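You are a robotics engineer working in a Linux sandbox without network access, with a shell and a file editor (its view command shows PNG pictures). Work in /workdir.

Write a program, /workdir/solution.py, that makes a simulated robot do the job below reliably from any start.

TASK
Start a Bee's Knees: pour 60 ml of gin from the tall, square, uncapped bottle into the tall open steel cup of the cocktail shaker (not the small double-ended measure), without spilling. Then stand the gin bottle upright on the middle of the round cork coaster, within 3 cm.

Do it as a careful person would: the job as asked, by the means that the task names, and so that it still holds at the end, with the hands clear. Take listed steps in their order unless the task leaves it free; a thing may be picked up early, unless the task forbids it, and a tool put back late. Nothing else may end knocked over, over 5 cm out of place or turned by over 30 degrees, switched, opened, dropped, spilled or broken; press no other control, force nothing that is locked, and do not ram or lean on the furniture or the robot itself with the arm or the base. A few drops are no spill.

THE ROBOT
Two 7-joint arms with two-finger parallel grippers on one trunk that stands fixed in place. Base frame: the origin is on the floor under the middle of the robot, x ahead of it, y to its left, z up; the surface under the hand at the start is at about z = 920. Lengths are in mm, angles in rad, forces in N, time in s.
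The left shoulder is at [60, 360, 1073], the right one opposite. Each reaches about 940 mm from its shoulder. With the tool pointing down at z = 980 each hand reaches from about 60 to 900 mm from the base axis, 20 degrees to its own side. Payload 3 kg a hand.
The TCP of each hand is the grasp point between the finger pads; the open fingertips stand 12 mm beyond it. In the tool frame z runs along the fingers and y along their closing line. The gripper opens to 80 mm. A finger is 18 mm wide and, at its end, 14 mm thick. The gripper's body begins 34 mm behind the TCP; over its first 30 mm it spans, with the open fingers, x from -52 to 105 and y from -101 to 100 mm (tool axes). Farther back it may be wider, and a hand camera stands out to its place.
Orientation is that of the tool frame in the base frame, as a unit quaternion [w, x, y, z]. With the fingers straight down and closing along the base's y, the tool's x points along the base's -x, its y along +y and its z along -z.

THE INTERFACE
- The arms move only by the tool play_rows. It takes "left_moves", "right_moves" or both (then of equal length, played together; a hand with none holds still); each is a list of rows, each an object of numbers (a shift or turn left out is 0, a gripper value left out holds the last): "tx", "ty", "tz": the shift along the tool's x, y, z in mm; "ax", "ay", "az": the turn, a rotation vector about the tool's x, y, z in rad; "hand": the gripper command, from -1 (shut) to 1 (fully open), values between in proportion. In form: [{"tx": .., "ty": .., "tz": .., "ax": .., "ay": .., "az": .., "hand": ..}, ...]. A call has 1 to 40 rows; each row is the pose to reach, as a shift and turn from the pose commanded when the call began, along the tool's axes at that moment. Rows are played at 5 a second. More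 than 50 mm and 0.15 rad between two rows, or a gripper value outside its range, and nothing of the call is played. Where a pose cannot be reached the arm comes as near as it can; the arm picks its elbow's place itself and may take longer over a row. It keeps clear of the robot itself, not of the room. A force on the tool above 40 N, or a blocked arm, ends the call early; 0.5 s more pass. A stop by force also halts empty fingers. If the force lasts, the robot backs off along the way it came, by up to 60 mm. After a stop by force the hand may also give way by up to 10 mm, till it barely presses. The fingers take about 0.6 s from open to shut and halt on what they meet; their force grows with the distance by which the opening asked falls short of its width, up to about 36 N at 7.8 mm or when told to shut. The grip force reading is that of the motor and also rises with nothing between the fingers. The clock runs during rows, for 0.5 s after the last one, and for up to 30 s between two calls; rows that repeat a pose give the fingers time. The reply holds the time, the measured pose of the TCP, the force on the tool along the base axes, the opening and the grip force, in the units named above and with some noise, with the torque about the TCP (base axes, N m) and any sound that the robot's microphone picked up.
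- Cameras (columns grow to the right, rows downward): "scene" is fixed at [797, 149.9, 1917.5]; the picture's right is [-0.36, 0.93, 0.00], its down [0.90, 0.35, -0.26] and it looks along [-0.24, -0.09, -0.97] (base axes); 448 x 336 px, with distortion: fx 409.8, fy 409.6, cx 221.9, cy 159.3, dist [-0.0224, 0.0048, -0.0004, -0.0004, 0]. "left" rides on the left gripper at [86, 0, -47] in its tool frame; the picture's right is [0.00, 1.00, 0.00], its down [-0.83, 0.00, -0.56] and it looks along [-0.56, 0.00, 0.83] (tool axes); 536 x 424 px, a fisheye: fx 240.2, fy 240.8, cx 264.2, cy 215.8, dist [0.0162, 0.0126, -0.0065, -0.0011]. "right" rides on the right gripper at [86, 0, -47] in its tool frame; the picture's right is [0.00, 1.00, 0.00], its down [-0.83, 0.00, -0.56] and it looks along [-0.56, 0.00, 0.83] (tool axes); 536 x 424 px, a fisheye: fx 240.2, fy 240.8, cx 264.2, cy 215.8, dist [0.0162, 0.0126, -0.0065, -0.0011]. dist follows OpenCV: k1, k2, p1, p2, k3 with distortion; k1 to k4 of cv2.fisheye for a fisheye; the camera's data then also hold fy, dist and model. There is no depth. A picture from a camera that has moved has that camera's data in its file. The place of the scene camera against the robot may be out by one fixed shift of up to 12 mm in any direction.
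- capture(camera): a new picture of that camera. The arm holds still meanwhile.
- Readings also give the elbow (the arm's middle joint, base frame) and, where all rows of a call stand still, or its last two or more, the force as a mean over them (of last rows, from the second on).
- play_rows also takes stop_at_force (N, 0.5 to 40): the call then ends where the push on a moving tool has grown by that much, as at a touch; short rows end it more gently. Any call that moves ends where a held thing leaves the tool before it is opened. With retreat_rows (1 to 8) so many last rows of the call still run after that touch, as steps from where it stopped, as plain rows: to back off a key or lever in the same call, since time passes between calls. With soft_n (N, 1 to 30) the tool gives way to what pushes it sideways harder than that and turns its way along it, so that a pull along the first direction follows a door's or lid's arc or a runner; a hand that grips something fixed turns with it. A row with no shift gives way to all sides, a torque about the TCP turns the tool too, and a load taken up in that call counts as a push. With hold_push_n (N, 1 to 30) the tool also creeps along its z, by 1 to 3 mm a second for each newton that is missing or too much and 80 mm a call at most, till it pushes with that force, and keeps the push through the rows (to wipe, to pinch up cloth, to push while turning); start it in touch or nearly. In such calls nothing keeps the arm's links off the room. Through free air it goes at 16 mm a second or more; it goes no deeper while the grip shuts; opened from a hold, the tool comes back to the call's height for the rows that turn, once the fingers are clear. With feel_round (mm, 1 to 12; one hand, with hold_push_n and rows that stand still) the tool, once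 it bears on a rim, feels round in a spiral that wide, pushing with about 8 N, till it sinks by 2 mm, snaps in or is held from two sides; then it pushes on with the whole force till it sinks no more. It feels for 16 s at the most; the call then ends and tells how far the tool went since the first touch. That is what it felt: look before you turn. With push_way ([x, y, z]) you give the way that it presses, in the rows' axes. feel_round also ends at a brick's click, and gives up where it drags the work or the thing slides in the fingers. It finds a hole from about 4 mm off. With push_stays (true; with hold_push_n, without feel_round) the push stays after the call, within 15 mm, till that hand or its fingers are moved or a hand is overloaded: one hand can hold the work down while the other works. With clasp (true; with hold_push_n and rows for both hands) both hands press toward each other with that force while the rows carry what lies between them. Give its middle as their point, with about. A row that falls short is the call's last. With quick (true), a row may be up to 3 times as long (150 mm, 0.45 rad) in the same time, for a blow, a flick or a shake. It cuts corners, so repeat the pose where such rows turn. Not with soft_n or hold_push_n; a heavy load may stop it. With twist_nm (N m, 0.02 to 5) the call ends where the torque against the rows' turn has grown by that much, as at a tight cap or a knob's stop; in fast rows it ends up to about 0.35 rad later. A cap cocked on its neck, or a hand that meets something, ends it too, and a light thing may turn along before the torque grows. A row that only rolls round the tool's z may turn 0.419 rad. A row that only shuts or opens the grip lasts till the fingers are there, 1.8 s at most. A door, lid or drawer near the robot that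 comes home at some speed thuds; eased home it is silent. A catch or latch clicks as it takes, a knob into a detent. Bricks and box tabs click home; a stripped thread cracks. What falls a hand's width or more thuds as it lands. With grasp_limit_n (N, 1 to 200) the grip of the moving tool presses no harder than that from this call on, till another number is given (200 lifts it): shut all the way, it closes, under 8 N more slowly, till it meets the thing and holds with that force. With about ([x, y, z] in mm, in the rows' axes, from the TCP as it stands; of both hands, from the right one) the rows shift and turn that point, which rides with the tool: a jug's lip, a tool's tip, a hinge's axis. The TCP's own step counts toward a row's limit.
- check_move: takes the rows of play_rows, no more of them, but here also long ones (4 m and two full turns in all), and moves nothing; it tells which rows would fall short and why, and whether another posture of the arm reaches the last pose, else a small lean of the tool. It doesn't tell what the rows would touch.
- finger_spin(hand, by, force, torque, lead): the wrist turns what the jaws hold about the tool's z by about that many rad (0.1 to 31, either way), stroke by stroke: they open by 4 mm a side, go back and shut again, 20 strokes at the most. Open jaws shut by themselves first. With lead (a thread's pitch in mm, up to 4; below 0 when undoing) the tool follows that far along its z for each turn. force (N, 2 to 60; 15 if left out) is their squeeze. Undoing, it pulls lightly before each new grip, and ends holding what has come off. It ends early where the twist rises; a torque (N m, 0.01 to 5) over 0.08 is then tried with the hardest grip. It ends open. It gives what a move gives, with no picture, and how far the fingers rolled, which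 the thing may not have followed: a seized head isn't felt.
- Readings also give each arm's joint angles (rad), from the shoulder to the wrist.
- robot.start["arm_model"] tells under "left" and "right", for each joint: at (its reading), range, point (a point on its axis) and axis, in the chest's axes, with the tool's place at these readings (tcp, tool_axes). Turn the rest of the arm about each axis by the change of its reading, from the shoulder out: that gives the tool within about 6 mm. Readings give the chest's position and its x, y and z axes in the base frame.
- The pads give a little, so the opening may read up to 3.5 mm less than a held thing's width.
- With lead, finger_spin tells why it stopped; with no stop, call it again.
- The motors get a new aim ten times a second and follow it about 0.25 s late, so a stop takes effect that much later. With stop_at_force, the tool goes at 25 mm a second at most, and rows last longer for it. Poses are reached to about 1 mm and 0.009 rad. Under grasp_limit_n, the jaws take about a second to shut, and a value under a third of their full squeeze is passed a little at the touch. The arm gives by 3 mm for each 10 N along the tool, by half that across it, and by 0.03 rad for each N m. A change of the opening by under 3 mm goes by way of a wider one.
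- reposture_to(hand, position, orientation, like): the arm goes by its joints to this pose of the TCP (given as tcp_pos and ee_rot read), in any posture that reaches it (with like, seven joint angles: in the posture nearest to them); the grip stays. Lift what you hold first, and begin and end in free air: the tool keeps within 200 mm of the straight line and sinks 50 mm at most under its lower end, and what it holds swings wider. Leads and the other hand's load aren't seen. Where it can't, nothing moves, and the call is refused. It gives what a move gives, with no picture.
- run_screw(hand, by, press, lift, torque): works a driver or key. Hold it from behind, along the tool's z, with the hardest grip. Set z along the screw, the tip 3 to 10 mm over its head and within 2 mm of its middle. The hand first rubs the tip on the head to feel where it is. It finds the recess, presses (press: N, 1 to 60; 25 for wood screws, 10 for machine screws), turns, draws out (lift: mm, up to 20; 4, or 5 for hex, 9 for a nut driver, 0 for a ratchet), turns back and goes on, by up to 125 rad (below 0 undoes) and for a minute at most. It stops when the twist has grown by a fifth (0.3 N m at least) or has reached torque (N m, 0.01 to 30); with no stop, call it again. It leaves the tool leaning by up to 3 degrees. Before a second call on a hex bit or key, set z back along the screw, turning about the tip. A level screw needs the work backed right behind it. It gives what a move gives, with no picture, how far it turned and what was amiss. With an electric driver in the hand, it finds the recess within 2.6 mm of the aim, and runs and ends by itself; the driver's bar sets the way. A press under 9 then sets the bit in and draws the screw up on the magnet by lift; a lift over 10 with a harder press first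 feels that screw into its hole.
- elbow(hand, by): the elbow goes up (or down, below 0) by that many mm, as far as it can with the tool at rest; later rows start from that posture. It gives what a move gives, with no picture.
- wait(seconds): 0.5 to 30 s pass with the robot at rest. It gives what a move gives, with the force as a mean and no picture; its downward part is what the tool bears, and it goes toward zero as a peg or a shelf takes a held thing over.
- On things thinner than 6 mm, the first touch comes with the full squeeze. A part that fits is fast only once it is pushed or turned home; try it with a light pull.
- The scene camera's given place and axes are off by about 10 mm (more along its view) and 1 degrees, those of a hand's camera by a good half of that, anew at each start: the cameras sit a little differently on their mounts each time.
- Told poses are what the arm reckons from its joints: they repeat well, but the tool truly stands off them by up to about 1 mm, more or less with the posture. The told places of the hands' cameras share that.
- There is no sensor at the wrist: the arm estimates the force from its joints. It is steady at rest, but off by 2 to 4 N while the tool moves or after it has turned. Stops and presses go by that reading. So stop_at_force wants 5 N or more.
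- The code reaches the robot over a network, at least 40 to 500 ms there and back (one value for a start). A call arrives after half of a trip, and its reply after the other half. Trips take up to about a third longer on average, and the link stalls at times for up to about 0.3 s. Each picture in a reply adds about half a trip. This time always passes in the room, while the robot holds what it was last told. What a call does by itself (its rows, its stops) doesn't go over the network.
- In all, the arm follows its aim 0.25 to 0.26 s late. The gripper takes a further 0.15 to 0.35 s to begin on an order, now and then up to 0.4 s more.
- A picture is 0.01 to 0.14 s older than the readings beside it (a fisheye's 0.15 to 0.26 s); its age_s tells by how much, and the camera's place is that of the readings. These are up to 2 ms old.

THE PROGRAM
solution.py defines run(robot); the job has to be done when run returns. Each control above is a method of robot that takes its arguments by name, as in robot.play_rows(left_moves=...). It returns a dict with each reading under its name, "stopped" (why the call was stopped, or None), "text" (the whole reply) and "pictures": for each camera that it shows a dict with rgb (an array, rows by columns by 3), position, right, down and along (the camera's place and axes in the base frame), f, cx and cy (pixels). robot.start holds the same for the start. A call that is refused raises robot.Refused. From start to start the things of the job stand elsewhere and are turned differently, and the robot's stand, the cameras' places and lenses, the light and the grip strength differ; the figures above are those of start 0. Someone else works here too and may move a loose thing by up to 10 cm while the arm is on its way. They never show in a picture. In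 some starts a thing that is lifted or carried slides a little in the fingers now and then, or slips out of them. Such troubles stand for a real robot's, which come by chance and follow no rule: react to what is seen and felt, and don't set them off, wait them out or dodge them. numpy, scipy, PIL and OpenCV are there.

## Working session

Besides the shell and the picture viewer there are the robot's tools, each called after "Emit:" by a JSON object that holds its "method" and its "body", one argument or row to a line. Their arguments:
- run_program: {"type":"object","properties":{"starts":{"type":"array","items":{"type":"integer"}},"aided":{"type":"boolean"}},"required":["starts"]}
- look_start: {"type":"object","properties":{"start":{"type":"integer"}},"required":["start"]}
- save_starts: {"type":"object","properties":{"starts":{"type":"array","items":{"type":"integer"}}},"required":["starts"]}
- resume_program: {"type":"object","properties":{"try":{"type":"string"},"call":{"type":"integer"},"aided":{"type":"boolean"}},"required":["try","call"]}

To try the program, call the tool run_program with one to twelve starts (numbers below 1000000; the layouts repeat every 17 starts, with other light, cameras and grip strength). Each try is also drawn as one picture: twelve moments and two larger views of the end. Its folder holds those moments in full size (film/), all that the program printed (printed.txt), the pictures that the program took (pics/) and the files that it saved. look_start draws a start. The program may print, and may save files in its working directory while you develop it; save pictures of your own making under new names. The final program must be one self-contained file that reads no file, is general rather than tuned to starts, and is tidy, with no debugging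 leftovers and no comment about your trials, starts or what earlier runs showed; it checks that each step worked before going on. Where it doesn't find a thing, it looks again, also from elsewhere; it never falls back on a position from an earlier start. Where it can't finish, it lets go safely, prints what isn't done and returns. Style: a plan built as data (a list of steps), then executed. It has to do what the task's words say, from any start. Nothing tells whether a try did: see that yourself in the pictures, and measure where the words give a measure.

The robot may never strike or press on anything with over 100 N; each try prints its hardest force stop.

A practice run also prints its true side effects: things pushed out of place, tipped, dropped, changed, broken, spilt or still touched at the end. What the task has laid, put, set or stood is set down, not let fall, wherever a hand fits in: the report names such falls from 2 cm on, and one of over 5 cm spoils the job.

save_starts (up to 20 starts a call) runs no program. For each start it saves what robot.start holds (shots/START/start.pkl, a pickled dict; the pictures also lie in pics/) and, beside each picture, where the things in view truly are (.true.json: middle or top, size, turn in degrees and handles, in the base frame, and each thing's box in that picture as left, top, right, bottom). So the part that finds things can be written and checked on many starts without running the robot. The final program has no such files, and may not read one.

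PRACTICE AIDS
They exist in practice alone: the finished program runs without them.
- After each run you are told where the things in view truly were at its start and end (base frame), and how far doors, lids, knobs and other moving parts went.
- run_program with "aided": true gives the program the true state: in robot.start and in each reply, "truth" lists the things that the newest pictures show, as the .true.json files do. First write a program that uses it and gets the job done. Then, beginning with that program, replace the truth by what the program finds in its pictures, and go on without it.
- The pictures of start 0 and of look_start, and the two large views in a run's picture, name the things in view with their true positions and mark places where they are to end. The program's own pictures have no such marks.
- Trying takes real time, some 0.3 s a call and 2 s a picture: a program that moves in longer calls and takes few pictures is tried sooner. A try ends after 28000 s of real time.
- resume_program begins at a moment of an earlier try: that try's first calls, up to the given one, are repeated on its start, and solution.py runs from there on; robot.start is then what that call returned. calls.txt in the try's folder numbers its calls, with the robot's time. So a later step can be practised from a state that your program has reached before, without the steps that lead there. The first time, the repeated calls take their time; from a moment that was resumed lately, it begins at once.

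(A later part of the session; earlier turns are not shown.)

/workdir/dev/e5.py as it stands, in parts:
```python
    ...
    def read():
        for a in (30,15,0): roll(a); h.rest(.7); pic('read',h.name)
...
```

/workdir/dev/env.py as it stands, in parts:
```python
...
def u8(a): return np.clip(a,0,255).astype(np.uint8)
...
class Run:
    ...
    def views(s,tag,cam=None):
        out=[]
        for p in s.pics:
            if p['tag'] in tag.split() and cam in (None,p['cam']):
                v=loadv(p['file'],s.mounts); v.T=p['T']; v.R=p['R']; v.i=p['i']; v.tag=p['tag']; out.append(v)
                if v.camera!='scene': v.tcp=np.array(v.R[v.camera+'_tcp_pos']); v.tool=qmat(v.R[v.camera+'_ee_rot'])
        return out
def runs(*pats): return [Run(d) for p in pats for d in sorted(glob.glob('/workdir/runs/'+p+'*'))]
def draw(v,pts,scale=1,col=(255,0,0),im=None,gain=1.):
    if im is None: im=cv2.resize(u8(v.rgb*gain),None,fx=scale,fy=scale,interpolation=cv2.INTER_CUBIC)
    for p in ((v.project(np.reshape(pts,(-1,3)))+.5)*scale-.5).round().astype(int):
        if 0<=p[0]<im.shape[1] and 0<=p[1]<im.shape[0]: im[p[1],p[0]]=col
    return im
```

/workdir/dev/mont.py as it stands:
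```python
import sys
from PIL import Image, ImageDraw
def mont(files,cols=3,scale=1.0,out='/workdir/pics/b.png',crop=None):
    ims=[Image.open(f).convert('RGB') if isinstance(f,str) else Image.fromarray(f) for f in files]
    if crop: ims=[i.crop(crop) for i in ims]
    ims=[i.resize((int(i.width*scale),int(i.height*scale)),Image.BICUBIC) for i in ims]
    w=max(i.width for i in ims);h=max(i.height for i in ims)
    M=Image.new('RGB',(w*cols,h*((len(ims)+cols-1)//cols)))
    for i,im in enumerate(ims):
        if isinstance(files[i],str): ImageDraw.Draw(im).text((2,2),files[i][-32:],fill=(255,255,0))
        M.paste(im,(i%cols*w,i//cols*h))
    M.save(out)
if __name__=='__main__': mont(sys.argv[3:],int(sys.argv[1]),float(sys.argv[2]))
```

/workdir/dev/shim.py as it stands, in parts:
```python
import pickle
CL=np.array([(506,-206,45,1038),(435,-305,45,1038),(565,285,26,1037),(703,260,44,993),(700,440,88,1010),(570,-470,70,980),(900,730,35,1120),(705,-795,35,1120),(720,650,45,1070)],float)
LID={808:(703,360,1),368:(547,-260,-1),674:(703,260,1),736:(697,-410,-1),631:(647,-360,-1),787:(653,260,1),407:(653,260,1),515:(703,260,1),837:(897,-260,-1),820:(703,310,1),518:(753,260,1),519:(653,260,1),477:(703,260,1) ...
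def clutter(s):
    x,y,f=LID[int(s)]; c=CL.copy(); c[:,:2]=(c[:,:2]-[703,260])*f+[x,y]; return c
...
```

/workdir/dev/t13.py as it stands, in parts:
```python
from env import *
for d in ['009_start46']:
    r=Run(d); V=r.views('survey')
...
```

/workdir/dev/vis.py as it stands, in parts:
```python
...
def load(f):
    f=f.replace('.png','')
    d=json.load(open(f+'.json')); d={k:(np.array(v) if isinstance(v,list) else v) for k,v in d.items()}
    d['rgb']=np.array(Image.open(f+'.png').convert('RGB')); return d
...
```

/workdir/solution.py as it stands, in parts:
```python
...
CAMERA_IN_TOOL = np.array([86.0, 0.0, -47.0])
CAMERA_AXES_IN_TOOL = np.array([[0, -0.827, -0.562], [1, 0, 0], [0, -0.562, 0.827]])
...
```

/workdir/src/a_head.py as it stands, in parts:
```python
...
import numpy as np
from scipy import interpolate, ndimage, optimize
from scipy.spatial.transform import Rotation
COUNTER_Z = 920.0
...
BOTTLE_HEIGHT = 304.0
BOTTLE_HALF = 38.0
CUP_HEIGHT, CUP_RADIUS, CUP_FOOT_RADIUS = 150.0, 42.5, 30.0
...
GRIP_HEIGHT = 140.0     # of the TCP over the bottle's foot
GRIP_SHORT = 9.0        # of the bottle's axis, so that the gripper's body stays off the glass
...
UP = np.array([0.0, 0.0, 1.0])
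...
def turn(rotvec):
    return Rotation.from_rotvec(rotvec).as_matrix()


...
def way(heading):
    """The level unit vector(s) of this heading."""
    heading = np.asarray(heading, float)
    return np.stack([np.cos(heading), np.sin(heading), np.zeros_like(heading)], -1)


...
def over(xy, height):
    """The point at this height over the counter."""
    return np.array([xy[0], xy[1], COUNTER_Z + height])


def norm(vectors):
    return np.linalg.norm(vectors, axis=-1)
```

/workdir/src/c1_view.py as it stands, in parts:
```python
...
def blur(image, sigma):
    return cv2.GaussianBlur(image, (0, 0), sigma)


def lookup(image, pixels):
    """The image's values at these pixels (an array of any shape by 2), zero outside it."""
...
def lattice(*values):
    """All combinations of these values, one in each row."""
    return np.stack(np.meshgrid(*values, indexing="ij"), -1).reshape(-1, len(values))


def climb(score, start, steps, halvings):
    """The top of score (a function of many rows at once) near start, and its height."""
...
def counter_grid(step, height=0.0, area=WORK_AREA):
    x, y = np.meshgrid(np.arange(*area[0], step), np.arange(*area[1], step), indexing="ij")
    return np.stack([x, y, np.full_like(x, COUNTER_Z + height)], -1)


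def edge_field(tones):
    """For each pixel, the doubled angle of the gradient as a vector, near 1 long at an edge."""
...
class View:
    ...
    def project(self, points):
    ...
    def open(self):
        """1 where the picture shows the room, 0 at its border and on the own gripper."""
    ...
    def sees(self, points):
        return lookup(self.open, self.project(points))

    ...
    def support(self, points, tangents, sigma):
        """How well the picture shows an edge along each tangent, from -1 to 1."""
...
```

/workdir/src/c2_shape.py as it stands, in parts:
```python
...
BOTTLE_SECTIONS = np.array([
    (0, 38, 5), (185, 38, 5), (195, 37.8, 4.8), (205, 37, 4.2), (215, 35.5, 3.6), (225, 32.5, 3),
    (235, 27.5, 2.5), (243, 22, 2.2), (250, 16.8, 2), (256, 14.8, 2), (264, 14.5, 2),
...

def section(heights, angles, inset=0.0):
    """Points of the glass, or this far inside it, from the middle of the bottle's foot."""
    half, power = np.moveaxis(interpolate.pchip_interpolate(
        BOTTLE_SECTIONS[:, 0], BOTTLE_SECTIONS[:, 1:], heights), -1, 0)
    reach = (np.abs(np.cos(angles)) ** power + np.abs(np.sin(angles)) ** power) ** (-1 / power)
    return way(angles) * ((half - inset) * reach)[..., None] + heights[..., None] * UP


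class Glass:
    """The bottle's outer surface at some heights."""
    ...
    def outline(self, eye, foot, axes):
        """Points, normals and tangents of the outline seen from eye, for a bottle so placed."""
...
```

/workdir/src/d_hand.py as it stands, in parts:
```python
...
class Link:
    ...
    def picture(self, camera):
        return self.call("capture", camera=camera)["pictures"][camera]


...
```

```bash
cd /workdir && python - <<'E'
s=open('src/c2_shape.py').read()
a=s.index("    (0, 38, 5)"); b=s.index("def section")
s=s[:a]+'''    (0, 38, 6), (185, 38, 6), (195, 37.8, 6), (205, 36.9, 5.6), (215, 35.1, 4.7), (225, 32.3, 3.4),
    (235, 27.4, 2.6), (243, 21.3, 2.2), (250, 16.4, 2.05), (256, 14.8, 2), (264, 14.4, 2),
    (304, 14.4, 2)])


'''+s[b:]
open('src/c2_shape.py','w').write(s)
E
cd dev; cat > t17.py <<'E'
from env import *
from scipy import fft
exec(open('shim.py').read())
def level_edges(views,height,step):
    grid=counter_grid(step,height).astype(np.float32); total=weights=0
    for view in views:
        pixels=view.project(grid); offset=view.position-grid; d=norm(offset)
        w=cv2.erode(lookup(view.open,pixels),np.ones((5,5)))*np.clip((offset[...,2]/d-0.3)/.4,0,1)*np.minimum(1,2.*view.picture['f']/d)
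        total=total+edge_field(blur(lookup(view.tones,pixels),.6))*w[...,None]; weights=weights+w
    return (total@[1,1j]/(weights+1)).astype(np.complex64)
def rings(views):
    step=2.5; shape=counter_grid(step).shape[:2]
    x,y=np.meshgrid(*(fft.fftfreq(n,1/n/step) for n in shape),indexing='ij'); radii=np.arange(14,95,2.5)
    K=[]
    for r in radii:
        k=np.exp(-.5*((np.hypot(x,y)-r)/1.5)**2); k=k/k.sum(); k2=np.exp(-.5*((np.hypot(x,y)-r)/7)**2); k=k-.5*k2/k2.sum()
        K.append(fft.fft2(k*np.exp(-2j*np.arctan2(x,y))))
    K=np.array(K,np.complex64); found=[]
    for h in np.arange(12,215,7.):
        votes=fft.ifft2(K*fft.fft2(level_edges(views,h,step))).real
        best=votes.max(0)
        for i,j in np.argwhere((best>.07)&(best==ndimage.maximum_filter(best,9))):
            found.append((best[i,j],130+i*step,-650+j*step,radii[votes[:,i,j].argmax()],h))
    return np.array(sorted(found,reverse=True))
out={}
for r in runs('008','009'):
    V=r.views('survey'); t=time.time(); out[r.name]=rings(V),V[-1].T
print(time.time()-t)
pickle.dump(out,open('rings.pkl','wb'))
E
python t17.py; cat > t18.py <<'E'
from env import *
exec(open('shim.py').read())
out=pickle.load(open('rings.pkl','rb'))
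for n,(F,T) in out.items():
    C=np.vstack([clutter(T['gin bottle']['centre'][0])[:6,:2]]+[T[k]['centre'][:2] for k in ('cocktail shaker','gin bottle','coaster')])
    D=norm(F[:,None,1:3]-C); s=''
    for k in range(len(C)):
        f=F[D[:,k]<14]; s+=('%2.0f r%2.0f h%3.0f|'%(f[0,0]*100,f[0,3],f[0,4]) if len(f) else '   ----    |')
    f=F[(D.min(1)>70)&(np.abs(F[:,2])<420)][:3]
    print(n[-2:],s,' '.join('%.0f(%.0f,%.0f r%.0f h%.0f)'%(g[0]*100,*g[1:]) for g in f))
E
python t18.py
```

```text
7.174002647399902
35 18 r44 h110|16 r42 h117|16 r26 h117|37 r16 h 68|22 r76 h 89|35 r72 h 33|24 r39 h152|15 r46 h 19|29 r49 h 12| 30(520,410 r19 h12) 28(808,-388 r42 h12) 28(520,410 r16 h19)
34 19 r42 h117|15 r42 h110|23 r24 h117|29 r16 h 68|11 r54 h 82|36 r72 h 33|30 r42 h145|16 r42 h187|32 r49 h 12| 39(375,-360 r49 h12) 36(378,-358 r49 h19) 31(730,-308 r19 h12)
36 21 r42 h117|17 r44 h117|19 r24 h117|32 r16 h 75|13 r76 h103|32 r72 h 33|24 r44 h152|11 r46 h180|30 r49 h 12| 31(440,390 r42 h12) 28(728,-410 r19 h12) 27(728,-410 r16 h19)
37 20 r42 h117|16 r34 h187|21 r26 h117|33 r16 h 75|13 r14 h117|35 r72 h 33|23 r44 h145|15 r39 h187|36 r49 h 12| 38(1025,310 r49 h19) 36(1030,312 r49 h12) 33(670,260 r19 h12)
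38 20 r42 h 89|14 r44 h117|22 r24 h117|33 r16 h 75|21 r79 h 89|35 r72 h 33|22 r39 h152|12 r32 h173|37 r52 h 12| 38(978,360 r49 h12) 36(972,358 r49 h19) 32(620,308 r19 h12)
39 18 r44 h110|15 r42 h117|19 r24 h117|32 r16 h 68|12 r66 h 47|28 r72 h 33|33 r39 h152|15 r42 h187|30 r49 h 12| 32(680,-410 r19 h12) 31(388,388 r42 h12) 26(680,-410 r16 h19)
40 18 r44 h124|14 r44 h117|16 r24 h117|32 r16 h 75|10 r82 h 54|33 r72 h 33|22 r44 h145|14 r44 h194|35 r49 h 12| 33(390,390 r42 h12) 31(680,-408 r19 h12) 27(680,-408 r16 h19)
41 19 r44 h 96|16 r44 h117|21 r24 h117|31 r16 h 75| 7 r19 h159|32 r72 h 33|24 r44 h152|13 r46 h 26|34 r49 h 12| 32(440,390 r42 h12) 29(730,-410 r14 h19) 28(728,-408 r19 h12)
42  9 r14 h 12|   ----    | 8 r59 h 26| 8 r86 h 26|12 r14 h 75|15 r19 h194|23 r44 h145|13 r34 h208|36 r52 h 12| 29(870,358 r19 h12) 27(870,360 r14 h19) 21(1038,392 r24 h47)
43 21 r44 h117|15 r42 h117|23 r24 h117|33 r16 h 75|12 r79 h 68|36 r72 h 33|30 r42 h152|14 r44 h194|34 r49 h 12| 39(375,-410 r49 h12) 38(375,-408 r49 h19) 33(730,-358 r19 h12)
44 18 r46 h117|15 r44 h117|21 r24 h117|29 r16 h 75|10 r82 h 61|32 r72 h 33|21 r44 h152|13 r39 h187|32 r49 h 12| 30(490,390 r42 h12) 29(780,-410 r19 h12) 28(782,-410 r14 h19)
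45 19 r44 h110|16 r44 h117|16 r26 h117|34 r16 h 75|15 r76 h 96|34 r72 h 33|25 r44 h152|13 r46 h 19|34 r49 h 12| 32(392,390 r42 h12) 30(680,-408 r19 h12) 26(680,-410 r16 h19)
46 18 r44 h117|15 r44 h117|22 r24 h117|32 r16 h 68| 9 r86 h 54|30 r72 h 33|25 r42 h152|13 r42 h187|35 r52 h 12| 31(730,-410 r19 h12) 31(440,390 r42 h12) 30(730,-410 r16 h19)
```

```bash
cd /workdir/dev; cat > t19.py <<'E'
from env import *
out=pickle.load(open('rings.pkl','rb')); ims=[]
for n in ('009_start41','009_start46','009_start42'):
    r=Run(n); V=r.views('survey'); F,T=out[n]; g=counter_grid(1.6)
    A=np.array([np.where(v.sees(g)[...,None]>.9,lookup(v.rgb,v.project(g)),np.nan) for v in V]); im=np.ascontiguousarray(u8(np.nan_to_num(np.nanmedian(A,0))*1.3).transpose(1,0,2))
    K=[]
    for f in F[F[:,0]>.085]:
        if any(norm(f[1:3]-k[1:3])<max(f[3],k[3])+10 for k in K): continue
        K.append(f); c=(int((f[1]-130)/1.6),int((f[2]+650)/1.6)); col=(0,255,0) if f[0]>.13 else (255,0,0)
        cv2.circle(im,c,int(f[3]/1.6),col); cv2.putText(im,'%.0f/%.0f'%(f[0]*100,f[4]),c,0,.35,(255,255,0))
    ims.append(im)
mont(ims,3)
E
python t19.py 2>/dev/null
```

```text
(no output)
```

View /workdir/pics/b.png

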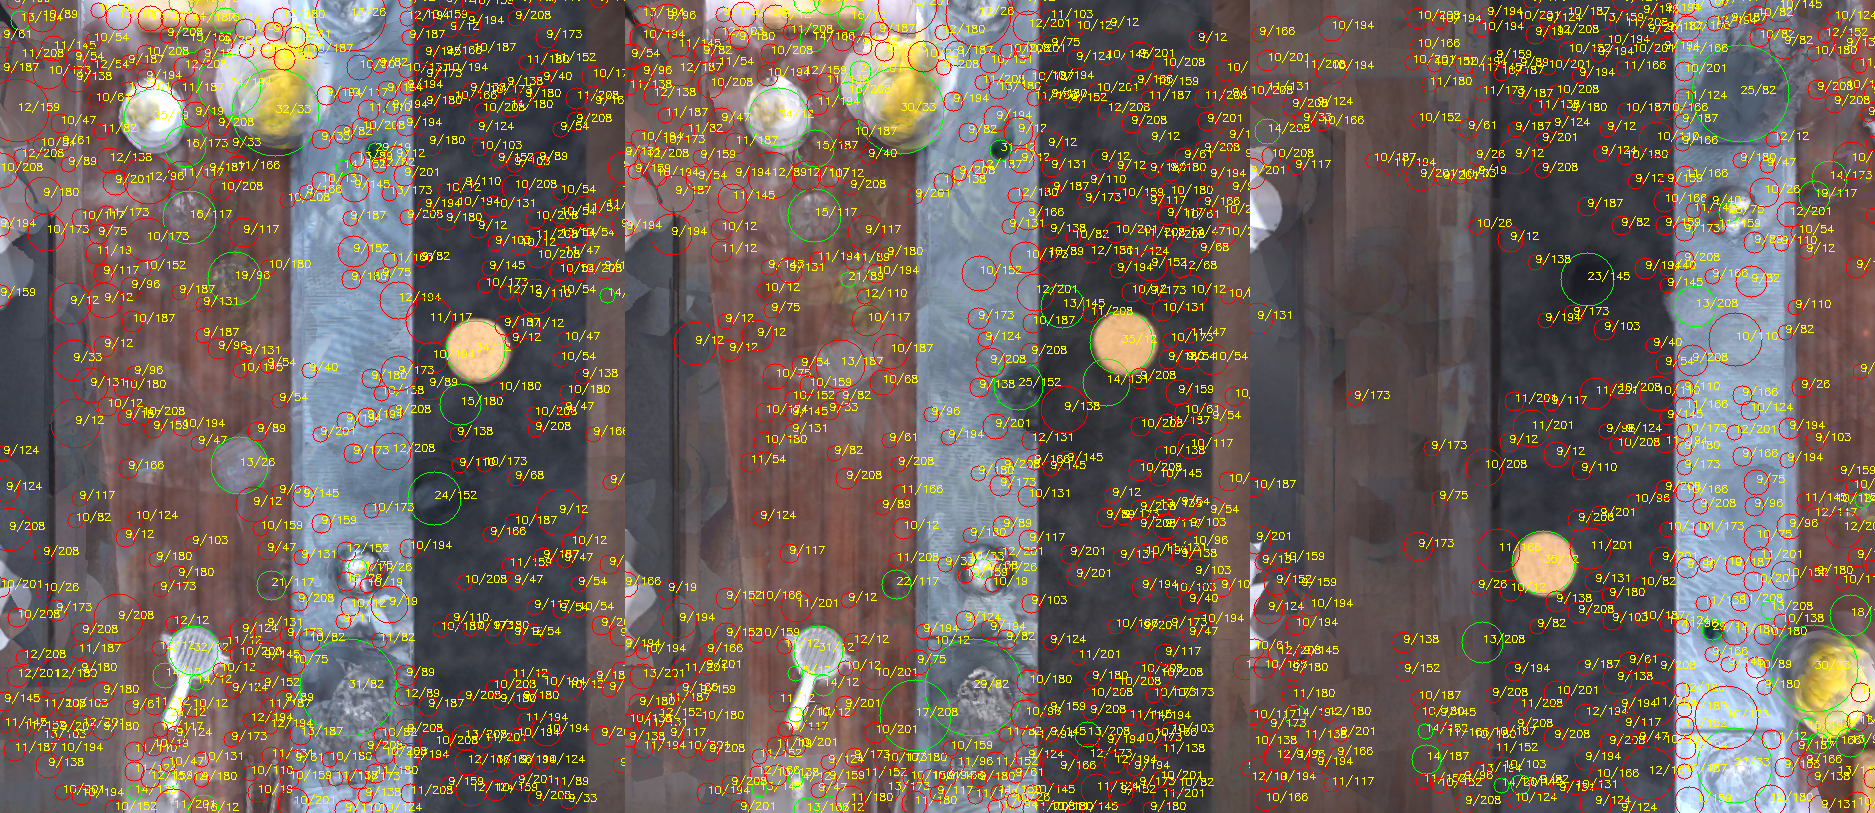

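```bash
cd /workdir && cat > src/c3_find.py <<'E'
# ---------------------------------------------------------------- finding things

RING_ANGLES = np.radians(np.arange(0, 360, 10))
WHOLE_GLASS = Glass(np.r_[np.arange(15, 180, 8.0), np.arange(180, 282, 5.0)])


def level_edges(views, grid):
    """The views' edge fields laid on one level grid and averaged, as complex numbers."""
    total, weights = 0, 1
    for view in views:
        pixels = view.project(grid)
        distance = norm(view.position - grid)
        weight = (cv2.erode(lookup(view.open, pixels), np.ones((5, 5)))
                  * np.clip(((view.position[2] - grid[..., 2]) / distance - 0.3) / 0.4, 0, 1)
                  * np.minimum(1, 2 * view.picture["f"] / distance))
        total = total + weight * (edge_field(blur(lookup(view.tones, pixels), 0.6)) @ [1, 1j])
        weights = weights + weight
    return (total / weights).astype(np.complex64)


def ring_support(views, rings, sigma=0.8):
    """How well most views show each level ring (x, y, radius, height)."""
    x, y, radius, height = rings.T
    points = (np.column_stack([x, y, COUNTER_Z + height])[:, None]
              + radius[:, None, None] * way(RING_ANGLES))
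    tangents = way(RING_ANGLES + np.pi / 2)
    supports = np.sort([view.support(points, tangents, sigma).mean(1) for view in views], 0)
    seen = sum(view.sees(points).mean(1) for view in views)
    return supports[:-2].sum(0) / np.maximum(seen - 2, 3)


def find_rings(views):
    """Level rings, as rims of round things are: rows of x, y, radius, height and support."""
    step, radii = 2.5, np.arange(14, 95, 2.5)
    x, y = np.meshgrid(*(fft.fftfreq(size, 1 / (size * step))
                         for size in counter_grid(step).shape[:2]), indexing="ij")
    off = np.hypot(x, y) - radii[:, None, None]
    narrow, wide = (np.exp(-0.5 * (off / width) ** 2) for width in (1.5, 7.0))
    kernels = narrow / narrow.sum((1, 2), keepdims=True) - wide / wide.sum((1, 2), keepdims=True) / 2
    kernels = fft.fft2(kernels * np.exp(-2j * np.arctan2(x, y))).astype(np.complex64)
    kernels *= np.minimum(1, radii / 40)[:, None, None] ** 0.3
    candidates = []
    for height in np.arange(6, 215, 7.0):
        grid = counter_grid(step, height)
        votes = fft.ifft2(kernels * fft.fft2(level_edges(views, grid))).real
        best = votes.max(0)
        for i, j in np.argwhere((best > 0.09) & (best == ndimage.maximum_filter(best, 9))):
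            candidates.append((*grid[i, j, :2], radii[votes[:, i, j].argmax()], height))
    rings = np.reshape(candidates, (-1, 4))
    return np.column_stack([rings, ring_support(views, rings)])


def bottle_support(views, poses, floor, sigma):
    """How well the views show the outline of a bottle standing at each (x, y, yaw)."""
    total, weights = np.zeros(len(poses)), 40.0
    foot = over(poses[:, :2].mean(0), floor)
    shifts = np.c_[poses[:, :2] - foot[:2], np.zeros(len(poses))][:, None]
    yaws = np.unique(poses[:, 2])
    for view, yaw in itertools.product(views, yaws):
        points, normals, tangents = WHOLE_GLASS.outline(view.position, foot, turn(yaw * UP))
        rays = points - view.position
        pixel = norm(rays)[:, None] / view.picture["f"]
        weight = view.sees(points) * np.minimum(1, 2 * norm(rays[:, :2]) / norm(rays) / pixel[:, 0])
        points = points + shifts[poses[:, 2] == yaw]
        outside = points + (2 + sigma) * pixel * normals
        total[poses[:, 2] == yaw] += (view.support(points, tangents, sigma)
                                      - 0.6 * view.support(outside, tangents, sigma)) @ weight
        weights += weight.sum() / len(yaws)
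    return total / weights


def fit_bottle(views, xy, floor):
    """The pose (x, y, yaw) near xy that fits the views best, and its support."""
    poses = lattice(*(np.arange(-6, 7, 3) + value for value in xy), np.radians(range(0, 90, 15)))
    start = poses[bottle_support(views, poses, floor, 1.5).argmax()]
    return climb(partial(bottle_support, views, floor=floor, sigma=1.0), start, (1.6, 1.6, 0.08), 3)


def bottle_candidates(views):
    """Places where the views show two upright edges about a bottle's width apart."""
    grid = counter_grid(6.0, area=BOTTLE_AREA)
    total, weights = 0, 1
    for view in views:
        rays = grid + 100 * UP - view.position
        aside = 44 * np.cross(rays, UP) / norm(rays[..., :2])[..., None]
        weight = np.minimum(1, 2 * view.picture["f"] * norm(rays[..., :2]) / norm(rays) ** 2)
        sides = [np.mean([view.support(grid + side * aside + height * UP, UP, 2.0)
                          for height in range(20, 200, 25)], 0) for side in (-1, 1)]
        total = total + weight * (np.minimum(*sides) + 0.3 * np.maximum(*sides))
        weights = weights + weight * view.sees(grid + 100 * UP)
    score = total / weights
    score -= blur(score, 5)
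    peaks = score == ndimage.maximum_filter(score, 7)
    return grid[peaks][np.argsort(-score[peaks])[:8], :2]


E
sed -i 's/from scipy import interpolate/from scipy import fft, interpolate/' src/a_head.py
sed -i 's/^WORK_AREA = .*/WORK_AREA = ((100.0, 1180.0), (-675.0, 675.0))\nBOTTLE_AREA = ((180.0, 1100.0), (-520.0, 520.0))/' src/c1_view.py
cd dev; sed -i 's/837:(897,-260,-1)/837:(897,-310,-1)/; s/(700,440,88,1010)/(690,450,80,1005)/' shim.py; rm cache_*; cat > t20.py <<'E'
from env import *
out={}
for r in runs('008','009'):
    V=r.views('survey'); T=V[-1].T; t=time.time(); out[r.name]=find_rings(V),T; t1=time.time()
    C=bottle_candidates(V); t2=time.time(); F=[fit_bottle(V,c,0) for c in C]; t3=time.time()
    b=T['gin bottle']; k=np.argmax([f[1] for f in F]); p=F[k][0]
    print(r.name,k,p[:2]-b['centre'][:2],round((np.degrees(p[2])-b['yaw']+45)%90-45,1),np.sort([f[1] for f in F])[::-1][:3],np.diff([t,t1,t2,t3]).round(1))
pickle.dump(out,open('rings.pkl','wb'))
E
python t20.py; cat > t18.py <<'E'
from env import *
exec(open('shim.py').read())
out=pickle.load(open('rings.pkl','rb'))
for n,(F,T) in out.items():
    F=F[np.argsort(-F[:,4])]
    C=np.vstack([clutter(T['gin bottle']['centre'][0])[:6,:2]]+[T[k]['centre'][:2] for k in ('cocktail shaker','gin bottle','coaster')])
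    D=norm(F[:,None,:2]-C); s=''
    for k in range(len(C)):
        f=F[D[:,k]<14]; s+=('%2.0f r%2.0f h%3.0f|'%(f[0,4]*100,f[0,2],f[0,3]) if len(f) else '   ----    |')
    f=F[(D.min(1)>60)&(np.abs(F[:,1])<450)&(F[:,3]>40)][:2]
    print(n[-2:],s,' '.join('%.0f(%.0f,%.0f r%.0f h%.0f)'%(g[4]*100,*g[:4]) for g in f))
E
python t18.py
```

```text
008_start35 0 [-0.4  0.6] -0.3 [0.3  0.08 0.08] [8.2 0.4 1.9]
009_start34 0 [-0.2  0.6] -4.0 [0.33 0.15 0.1 ] [8.5 0.3 1.7]
009_start36 0 [-1.  -0.6] -0.7 [0.3  0.07 0.07] [7.8 0.3 1.9]
009_start37 0 [ 0.8 -0.6] 0.3 [0.25 0.09 0.06] [8.1 0.4 1.7]
009_start38 0 [-0.6  0. ] -0.0 [0.24 0.08 0.06] [8.1 0.3 2.1]
009_start39 0 [-1.6 -2.2] 3.0 [0.31 0.09 0.08] [8.1 0.3 1.8]
009_start40 0 [0.6 0.8] -3.1 [0.28 0.11 0.1 ] [8.4 0.4 2.4]
009_start41 0 [-0.6  1.2] 2.3 [0.28 0.12 0.1 ] [9.  0.3 2.1]
009_start42 0 [-0.4  0. ] -5.4 [0.21 0.09 0.07] [8.3 0.4 1.9]
009_start43 0 [-0.8  0.4] -0.4 [0.34 0.14 0.1 ] [10.   0.4  2.1]
009_start44 0 [-0.  -0.2] -1.6 [0.28 0.09 0.09] [9.1 0.4 1.8]
009_start45 0 [0.8 0.6] -2.3 [0.26 0.06 0.05] [8.8 0.3 2.1]
009_start46 0 [-0.6 -0. ] -1.9 [0.27 0.08 0.08] [8.6 0.4 2.1]
35 24 r44 h111|20 r42 h118|17 r26 h118|42 r16 h 69|41 r76 h 83|47 r72 h 34|27 r39 h153|21 r46 h 20|53 r49 h  6| 11(725,368 r24 h174) 9(685,52 r16 h202)
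34 25 r44 h118|20 r42 h111|25 r24 h118|21 r16 h 69|42 r79 h 83|47 r72 h 34|31 r42 h146|18 r42 h188|62 r49 h  6| 13(1008,300 r16 h97) 12(372,0 r29 h195)
36 26 r44 h111|25 r44 h118|20 r24 h118|28 r16 h 69|43 r79 h 83|42 r72 h 34|27 r44 h153|16 r42 h188|62 r52 h  6| 15(658,395 r19 h83) 11(780,-58 r16 h125)
37 24 r42 h 90|14 r34 h  6|21 r26 h118|33 r16 h 76|40 r76 h 83|46 r72 h 34|30 r44 h146|23 r39 h188|65 r52 h  6| 15(1002,310 r46 h41) 12(930,425 r64 h195)
38 23 r42 h 90|16 r44 h 90|18 r24 h118|30 r16 h 76|36 r76 h 83|48 r72 h 34|31 r44 h146|11 r42 h188|70 r52 h  6| 11(798,285 r24 h202) 10(918,130 r14 h167)
39 26 r44 h111|20 r44 h118|18 r24 h118|28 r16 h 69|40 r79 h 83|41 r72 h 34|35 r39 h153|20 r42 h 13|55 r49 h  6| 13(520,-400 r26 h181) 12(525,-410 r24 h104)
40 22 r44 h118|20 r44 h118|20 r26 h111|29 r16 h 76|40 r79 h 83|41 r72 h 34|25 r44 h146|17 r39 h181|68 r52 h  6| 14(608,398 r22 h83) 13(175,342 r49 h69)
41 25 r44 h 97|22 r44 h118|23 r24 h118|27 r42 h 27|43 r79 h 83|44 r72 h 34|28 r44 h153|17 r46 h 20|66 r52 h  6| 15(1028,-272 r16 h55) 14(420,-370 r24 h118)
42 22 r44 h 90|18 r44 h118|12 r26 h118|17 r44 h  6|30 r79 h 83|46 r72 h 34|32 r44 h146|13 r34 h181|68 r52 h  6| 12(995,350 r56 h195) 11(872,0 r64 h160)
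43 26 r44 h118|21 r42 h118|24 r24 h118|29 r16 h 76|40 r79 h 83|48 r72 h 34|29 r42 h153|19 r39 h188|56 r52 h  6| 12(308,-305 r16 h181) 11(678,365 r32 h181)
44 22 r44 h111|22 r44 h118|18 r24 h118|26 r42 h 27|42 r79 h 83|43 r72 h 34|26 r44 h146|17 r39 h188|60 r49 h  6| 11(702,398 r19 h83) 11(1042,-172 r26 h90)
45 26 r44 h111|23 r42 h118|15 r26 h118|30 r16 h 69|42 r79 h 83|47 r72 h 34|29 r42 h153|18 r36 h181|66 r52 h  6| 11(835,62 r24 h174) 10(105,288 r46 h139)
46 21 r44 h 97|22 r44 h118|21 r24 h118|27 r42 h 27|41 r79 h 83|42 r72 h 34|23 r42 h153|19 r42 h188|67 r52 h  6| 13(420,-370 r24 h118) 12(300,-332 r22 h139)
```

```bash
cd /workdir/dev; cat > t21.py <<'E'
from env import *
out=pickle.load(open('rings.pkl','rb')); o2={}
for n,(F,T) in out.items():
    V=Run(n).views('survey'); t=time.time()
    F=F[np.argsort(-F[:,4])]; F=F[F[:,4]>.09]; K=[]; R=[]
    for f in F:
        if any(norm(f[:2]-k[:2])<12 and f[2]<k[2]+5 and f[3]<k[3]+8 for k in K): continue
        K.append(f); R.append(np.r_[climb(partial(ring_support,V,sigma=float(sys.argv[1])),f[:4],(1,1,1,2),0)])
    o2[n]=np.array(R),T
print(len(K),time.time()-t)
pickle.dump(o2,open('rings2.pkl','wb'))
E
sed -i 's/rings.pkl/rings2.pkl/; s/f=F\[D\[:,k\]<14\]/f=F[(D[:,k]<14)\&(F[:,3]>[105,105,105,60,70,20,140,100,-20][k])]/; s/(np.abs(F\[:,1\])<450)/(np.abs(F[:,1])<450)\&(D[:,4:6].min(1)>90)/' t18.py; python t21.py 0.8; python t18.py
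```

```text
178 3.088862180709839
35 25 r45 h109|20 r42 h120|19 r26 h116|45 r16 h 71|44 r76 h 79|49 r72 h 34|31 r43 h148|20 r35 h180|55 r50 h  4| 13(726,366 r22 h168)
34 26 r42 h116|21 r40 h113|26 r24 h118|22 r18 h 71|43 r78 h 85|48 r72 h 34|32 r41 h150|19 r40 h188|64 r50 h  4| 14(1006,299 r14 h99) 13(372,0 r29 h193)
36 27 r43 h115|25 r44 h118|22 r25 h116|31 r16 h 73|44 r78 h 83|43 r70 h 36|29 r44 h149|19 r38 h185|65 r50 h  4| 11(626,-100 r34 h158) 11(780,-56 r16 h125)
37 17 r41 h118|12 r44 h118|22 r26 h116|37 r16 h 72|41 r78 h 83|47 r70 h 36|31 r43 h148|24 r39 h188|69 r50 h  4| 13(929,426 r65 h197) 13(394,380 r16 h180)
38 18 r41 h115|12 r44 h120|21 r26 h116|32 r16 h 74|36 r78 h 83|48 r72 h 34|31 r44 h148|14 r38 h186|71 r51 h  6| 11(918,133 r14 h167)
39 27 r44 h109|21 r44 h114|21 r26 h116|31 r16 h 73|42 r78 h 83|44 r70 h 38|39 r40 h150|16 r40 h186|56 r50 h  6| 12(902,-126 r15 h195) 11(98,-356 r22 h49)
40 23 r43 h118|21 r42 h116|22 r26 h115|31 r16 h 74|42 r78 h 85|43 r72 h 32|26 r43 h146|19 r39 h183|70 r51 h  4| 14(175,342 r48 h67) 14(977,-274 r20 h53)
41 25 r42 h114|24 r44 h118|24 r25 h118|28 r16 h 72|44 r78 h 83|46 r70 h 34|30 r43 h153|19 r38 h185|69 r51 h  4| 17(1022,-276 r18 h59) 15(420,-369 r24 h118)
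42 17 r46 h106|18 r44 h120|13 r28 h118|13 r18 h 73|31 r78 h 81|48 r70 h 34|33 r44 h148|16 r38 h184|69 r51 h  4| 12(874,4 r64 h158) 12(958,314 r25 h211)
43 27 r42 h116|21 r44 h122|25 r25 h116|30 r16 h 74|41 r78 h 85|49 r72 h 34|31 r40 h151|20 r40 h190|58 r51 h  4| 13(308,-304 r16 h181) 13(998,36 r16 h183)
44 23 r44 h107|23 r42 h116|19 r25 h116|25 r17 h 74|43 r78 h 83|44 r72 h 34|27 r44 h148|18 r39 h186|61 r50 h  4| 13(747,51 r24 h215) 12(1044,-174 r28 h88)
45 27 r44 h109|25 r44 h118|18 r28 h116|35 r16 h 73|43 r78 h 83|47 r70 h 34|31 r42 h153|20 r38 h184|69 r50 h  4| 11(835,62 r24 h174) 11(103,288 r44 h135)
46 21 r46 h109|23 r44 h116|22 r25 h116|29 r16 h 73|44 r78 h 83|44 r70 h 36|24 r40 h149|21 r40 h185|68 r51 h  4| 14(1018,-273 r22 h67) 14(419,-371 r23 h116)
```

```bash
cd /workdir/dev; cat > t22.py <<'E'
from env import *
exec(open('shim.py').read())
RH=lattice(np.arange(160,-1,-2.),np.arange(6,60,1.)); acc=np.zeros((5,len(RH))); RR=runs('008','009')
for r in RR:
    V=r.views('survey'); T=V[-1].T
    C=np.vstack([clutter(T['gin bottle']['centre'][0])[:4,:2],T['cocktail shaker']['centre'][:2]])
    for k,c in enumerate(C): acc[k]+=ring_support(V,np.c_[np.tile(c,(len(RH),1)),RH[:,::-1]])/len(RR)
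ims=[]
for a in acc:
    a=a.reshape(81,54); pk=(a==ndimage.maximum_filter(a,(11,7)))&(a>.06)
    print([(int(r),int(h),int(s*100)) for (h,r),s in zip(RH[pk.ravel()],a[pk])])
E
python t22.py
```

```text
[(44, 110, 21), (44, 94, 22), (35, 2, 9)]
[(44, 118, 19), (39, 92, 12), (12, 66, 9), (36, 2, 12)]
[(25, 118, 19), (19, 92, 6), (22, 0, 7)]
[(17, 72, 29), (41, 26, 23), (34, 14, 20), (44, 6, 21)]
[(40, 150, 27), (30, 0, 13)]
```

```bash
cd /workdir/dev; cat > t23.py <<'E'
from env import *
exec(open('shim.py').read())
out=pickle.load(open('rings.pkl','rb'))
K={'glass':([(44,112),(44,94),(35,2)],[0,1],[]),'coupe':([(44,118),(39,92),(36,2)],[0,1],[]),'jig':([(25,118),(22,0)],[2],[(25,118),(9,55),(22,0)]),'lid':([(17,72),(41,26),(44,6)],[3],[]),'cup':([(41.5,150),(30,0)],[4],[(42,150),(30,0)])}
def sup(V,k,xy):
    s=[ring_support(V,np.c_[xy,np.tile(r,(len(xy),1))]) for r in k[0]]
    if k[2]:
        P=np.array(k[2],float); pts=np.linspace(P[:-1],P[1:],10)[1:-1]; tg=np.broadcast_to(np.diff(P,axis=0)/100,pts.shape).reshape(-1,2); pts=pts.reshape(-1,2)
        foot=np.c_[xy,np.full(len(xy),920.)][:,None]; S=[];W=0
        for v in V:
            ray=foot+70*UP-v.position; a=np.cross(ray,UP); w=np.minimum(1,2*norm(a)/norm(ray))[:,0]; a/=norm(a)[...,None]
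            S.append(w*np.mean([v.support(foot+sd*a*pts[:,:1]+UP*pts[:,1:],sd*a*tg[:,:1]+UP*tg[:,1:],.8).mean(1) for sd in (-1,1)],0)); W=W+w*v.sees(foot+70*UP)[:,0]
        s.append(np.sum(S,0)/np.maximum(W,3))
    return np.array(s)
for n,(F,T) in out.items():
    V=Run(n).views('survey'); C=np.vstack([clutter(T['gin bottle']['centre'][0])[:4,:2],T['cocktail shaker']['centre'][:2],T['gin bottle']['centre'][:2]]); s=''
    for name,k in K.items():
        f=F[(np.abs(F[:,2:4]-k[0][0])<[5,12]).all(1)]
        R=np.array([np.r_[climb(lambda xy:sup(V,k,xy).mean(0),c[:2],(1,1),1)] for c in f]); D=norm(R[:,None,:2]-C)
        s+=name+' '+','.join('%.0f'%(100*R[D[:,j]<14,2].max(initial=0)) for j in k[1])+' /%.0f'%(100*R[D.min(1)>40,2].max(initial=0))
        if k[2]: s+=str((sup(V,k,C[k[1]])[:,0]*100).round())
        if name=='cup': s+=str(R[R[:,2].argmax(),:2]-C[4])+' %.0f'%(100*R[D[:,4]>40,2].max(initial=0))
        s+=' | '
    print(n[-2:],s)
E
python t23.py
```

```text
35 glass 20,14 /5 | coupe 17,16 /5 | jig 15 /6[17.  8. 20.] | lid 31 /7 | cup 21 /3[28.  7. 26.][-2.  0.] 11 | 
34 glass 19,14 /3 | coupe 18,14 /4 | jig 21 /9[25. 10. 27.] | lid 19 /13 | cup 31 /7[32. 17. 45.][0.  0.5] 7 | 
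36 glass 21,15 /9 | coupe 18,16 /10 | jig 17 /4[21.  8. 22.] | lid 26 /6 | cup 20 /5[25.  5. 30.][-0.5  0. ] 5 | 
37 glass 16,13 /4 | coupe 15,13 /4 | jig 19 /5[21.  5. 30.] | lid 28 /5 | cup 24 /4[26. 18. 28.][ 0.  -0.5] 11 | 
38 glass 17,13 /9 | coupe 15,14 /10 | jig 16 /6[20.  7. 21.] | lid 25 /7 | cup 21 /6[28. 12. 21.][-2.5  2.5] 6 | 
39 glass 20,15 /7 | coupe 18,15 /6 | jig 15 /7[19.  6. 17.] | lid 26 /10 | cup 31 /9[35. 13. 42.][-1.  -1.5] 16 | 
40 glass 17,15 /11 | coupe 16,15 /11 | jig 18 /7[19. 10. 24.] | lid 26 /8 | cup 25 /6[20. 19. 34.][0.5 2. ] 13 | 
41 glass 20,14 /8 | coupe 17,14 /9 | jig 14 /5[24.  6. 13.] | lid 26 /4 | cup 24 /8[26.  9. 36.][-0.5  1.5] 13 | 
42 glass 16,11 /6 | coupe 12,14 /6 | jig 13 /2[12.  1. 23.] | lid 14 /0 | cup 28 /10[29. 21. 34.][-1.   0.5] 10 | 
43 glass 21,13 /8 | coupe 19,15 /8 | jig 20 /6[25. 10. 25.] | lid 26 /8 | cup 30 /7[28. 18. 40.][0. 2.] 16 | 
44 glass 17,14 /5 | coupe 13,15 /5 | jig 15 /6[18.  8. 19.] | lid 24 /5 | cup 24 /4[22. 18. 30.][-0.5  1.5] 4 | 
45 glass 19,14 /9 | coupe 17,15 /9 | jig 15 /8[16. 10. 18.] | lid 27 /6 | cup 21 /6[24.  7. 30.][1.5 2. ] 6 | 
46 glass 15,15 /8 | coupe 13,15 /8 | jig 19 /7[21. 12. 23.] | lid 26 /10 | cup 24 /4[23. 15. 33.][0. 0.] 6 | 
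```

```bash
cd /workdir && cat > src/c4_held.py <<'E'
# ---------------------------------------------------------------- the bottle in the hand

SHOULDER = Glass(np.arange(170, 283, 1.0))
BOTTLE_IN_TOOL = np.array([[0.0, 0, 1], [0, -1, 0], [1, 0, 0]])


def tool_of(view):
    """The TCP and the tool's axes when a hand's camera took this picture."""
    tool = view.told_axes @ CAMERA_AXES_IN_TOOL.T
    return view.picture["position"] - tool @ CAMERA_IN_TOOL, tool


def seat_support(views, seats, sigma):
    """How well the hand's views show the bottle with its foot at each place in the tool frame."""
    total, weights = 0, 30.0 * len(views)
    middle = seats.mean(0)
    for view in views:
        tcp, tool = tool_of(view)
        points, normals, tangents = SHOULDER.outline(view.position, tcp + tool @ middle,
                                                     tool @ BOTTLE_IN_TOOL)
        pixel = norm(points - view.position)[:, None] / view.picture["f"]
        weight = view.sees(points) * view.sees(points + 2 * tool[:, 0])
        points = points + ((seats - middle) @ tool.T)[:, None]
        for share, offset in ((0.7, 0), (0.15, -1.5), (0.15, -3), (-1, (1.5 + 2 * sigma) * pixel)):
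            total = total + share * view.support(points + offset * normals, tangents, sigma) @ weight
        weights += weight.sum()
    return total / weights


def find_seat(views):
    """Where the held bottle's foot is in the tool frame, and how well the views show that."""
    layers = [lattice([-height], (-1, 0, 1), GRIP_SHORT + np.arange(-7, 7.1))
              for height in np.arange(GRIP_HEIGHT - 12, GRIP_HEIGHT + 60)]
    rough = np.concatenate([seat_support(views, layer, 2.5) for layer in layers])
    return climb(partial(seat_support, views, sigma=1.0), np.vstack(layers)[rough.argmax()],
                 (0.4, 0.4, 0.4), 2)


def level_support(views, seat, levels):
    """How well each view shows the gin's far edge at each of these heights over the foot."""
    supports = []
    wall = section(np.zeros(61), np.radians(np.linspace(-55, 55, 61)), WALL)
    for view in views:
        tcp, tool = tool_of(view)
        axes = tool @ BOTTLE_IN_TOOL
        edge = (wall - np.outer(wall @ axes[2] / axes[2, 2], UP)) @ axes.T
        points = tcp + tool @ seat + edge + levels[:, None, None] * axes[:, 2]
        supports.append(view.support(points, 0.3 * np.gradient(edge, axis=0), 1.0).mean(1))
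    return np.array(supports)


E
sed -i 's/^BOTTLE_HALF = 38.0/BOTTLE_HALF = 38.0\nWALL = 3.3              # the glass'"'"'s thickness/' src/a_head.py
cd dev; cat > t24.py <<'E'
from env import *
L=np.arange(140,205,.1); ims=[]
for r in runs(*sys.argv[1:]):
    V=r.views('read')
    if not V: continue
    print(r.name)
    for k in range(0,len(V)-2,3):
        W=V[k:k+3]; t=time.time(); seat,s=find_seat(W); t=time.time()-t; v=W[-1]
        tr=(np.array(v.T['gin bottle']['centre'])-v.tcp)@v.tool-[152,0,0]
        S=level_support(W,seat,L); m=S.mean(0); one=[find_seat([w]) for w in W]
        print(' ',seat,seat-tr,'%.2f'%s,np.array([o[0][0] for o in one])-seat[0],'L %.1f'%L[m.argmax()],L[S.argmax(1)],'%.2f/%.2f'%(m.max(),m[np.abs(L-L[m.argmax()])>3].max()))
        if k==3:
            for w in W:
                p,_,_=SHOULDER.outline(w.position,w.tcp+w.tool@seat,w.tool@BOTTLE_IN_TOOL); ax=w.tool@BOTTLE_IN_TOOL
                wall=section(np.zeros(90),np.radians(np.arange(0,360,4.)),WALL); e=(wall-np.outer(wall@ax[2]/ax[2,2],UP))@ax.T+w.tcp+w.tool@seat+L[m.argmax()]*ax[:,2]
                ims.append(draw(w,np.vstack([p,e]),gain=1.4))
print(t)
mont(ims[:9],3)
E
python t24.py 008 009
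```

```text
008_start35
  [-159.9   -0.2    8.1] [ 0.39  0.17 -0.19] 0.22 [ 0.4 -0.1  0.4] L 186.5 [186.2 186.7 186.4] 0.43/0.18
  [-160.1   -0.2    8.1] [-0.29  0.12 -0.27] 0.21 [ 0.6 -0.1  0.7] L 178.3 [178.  178.3 185.5] 0.47/0.29
  [-160.2   -0.1    8.2] [ 0.9   0.19 -0.28] 0.21 [ 0.5 -0.3 -0.1] L 167.0 [167.3 166.8 185. ] 0.44/0.20
  [-160.4   -0.2    8.3] [ 0.81 -0.79 -0.38] 0.22 [ 0.2 -0.   0.8] L 160.6 [165.8 160.6 185.1] 0.37/0.19
  [-160.4   -0.2    8.5] [ 0.91 -0.83 -0.57] 0.21 [ 0.6 -0.5  0.7] L 153.4 [158.4 153.7 153.1] 0.39/0.19
009_start38
  [-165.3    0.2    9.8] [0.6  0.44 0.81] 0.20 [ 0.1 -1.3 -0.9] L 185.3 [185.5 185.3 185. ] 0.38/0.18
  [-170.3    0.5   11.1] [ 0.63 -0.16  2.05] 0.14 [ 2.8  1.  -3.1] L 183.8 [190.9 183.9 183.5] 0.27/0.16
  [-167.8   -0.3   11.4] [10.73  6.08  2.43] 0.06 [ -1.9  -0.1 -27.4] L 174.5 [176.6 174.3 169.1] 0.23/0.21
009_start39
  [-159.4    0.    10.1] [ 0.19 -0.36  1.01] 0.22 [-0.4  0.1 -0.7] L 185.7 [186.  185.7 185.4] 0.33/0.18
  [-159.8    0.1    9.8] [ 0.01 -0.13  0.24] 0.23 [-0.1  0.3 -0.3] L 177.0 [177.1 177.1 176.5] 0.31/0.16
  [-160.     0.1    9.6] [ 0.08 -0.64  0.26] 0.23 [-0.1  0.2 -0.2] L 166.1 [166.2 166.3 165.9] 0.29/0.16
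  [-160.1    0.     9.5] [ 0.5  -0.07 -0.26] 0.23 [-0.1  0.5 -0.1] L 158.8 [159.5 158.7 158.2] 0.35/0.12
  [-160.4    0.     9.2] [-0.01 -0.08  0.21] 0.24 [ 0.1  0.5 -0.1] L 150.9 [151.  150.8 151. ] 0.51/0.15
009_start40
  [-167.    -1.2   10.3] [ 4.21 -3.33  2.19] 0.06 [-20.7  -1.9   0.6] L 180.2 [179.9 181.7 180.3] 0.22/0.14
009_start41
  [-167.    -0.3    7.6] [ 8.13 -4.6  -1.01] 0.05 [-10.4  -9.3   0.2] L 180.0 [183.  179.8 179.6] 0.25/0.16
009_start43
  [-160.6    0.4    8.9] [-0.19  0.03 -0.71] 0.24 [ 0.1  0.1 -0.1] L 185.9 [185.3 184.3 187. ] 0.22/0.15
  [-160.8    0.5    8.9] [ 0.   -0.27 -0.48] 0.22 [ 0.  -0.6 -0.1] L 174.1 [174.4 173.8 174.1] 0.25/0.14
  [-161.1    0.5    8.8] [-0.3   0.27 -0.82] 0.23 [ 0.1 -0.7  0.6] L 163.0 [163.  164.3 166.5] 0.28/0.19
  [-161.3    0.5    8.7] [-0.2   0.11 -0.41] 0.23 [ 0.3 -0.1  0.5] L 156.6 [156.7 154.6 156.6] 0.40/0.23
  [-161.3    0.5    9. ] [-0.57  0.3  -0.24] 0.23 [ 0.3  0.1 -0. ] L 148.6 [148.8 148.4 148.5] 0.48/0.30
0.9535229206085205
```

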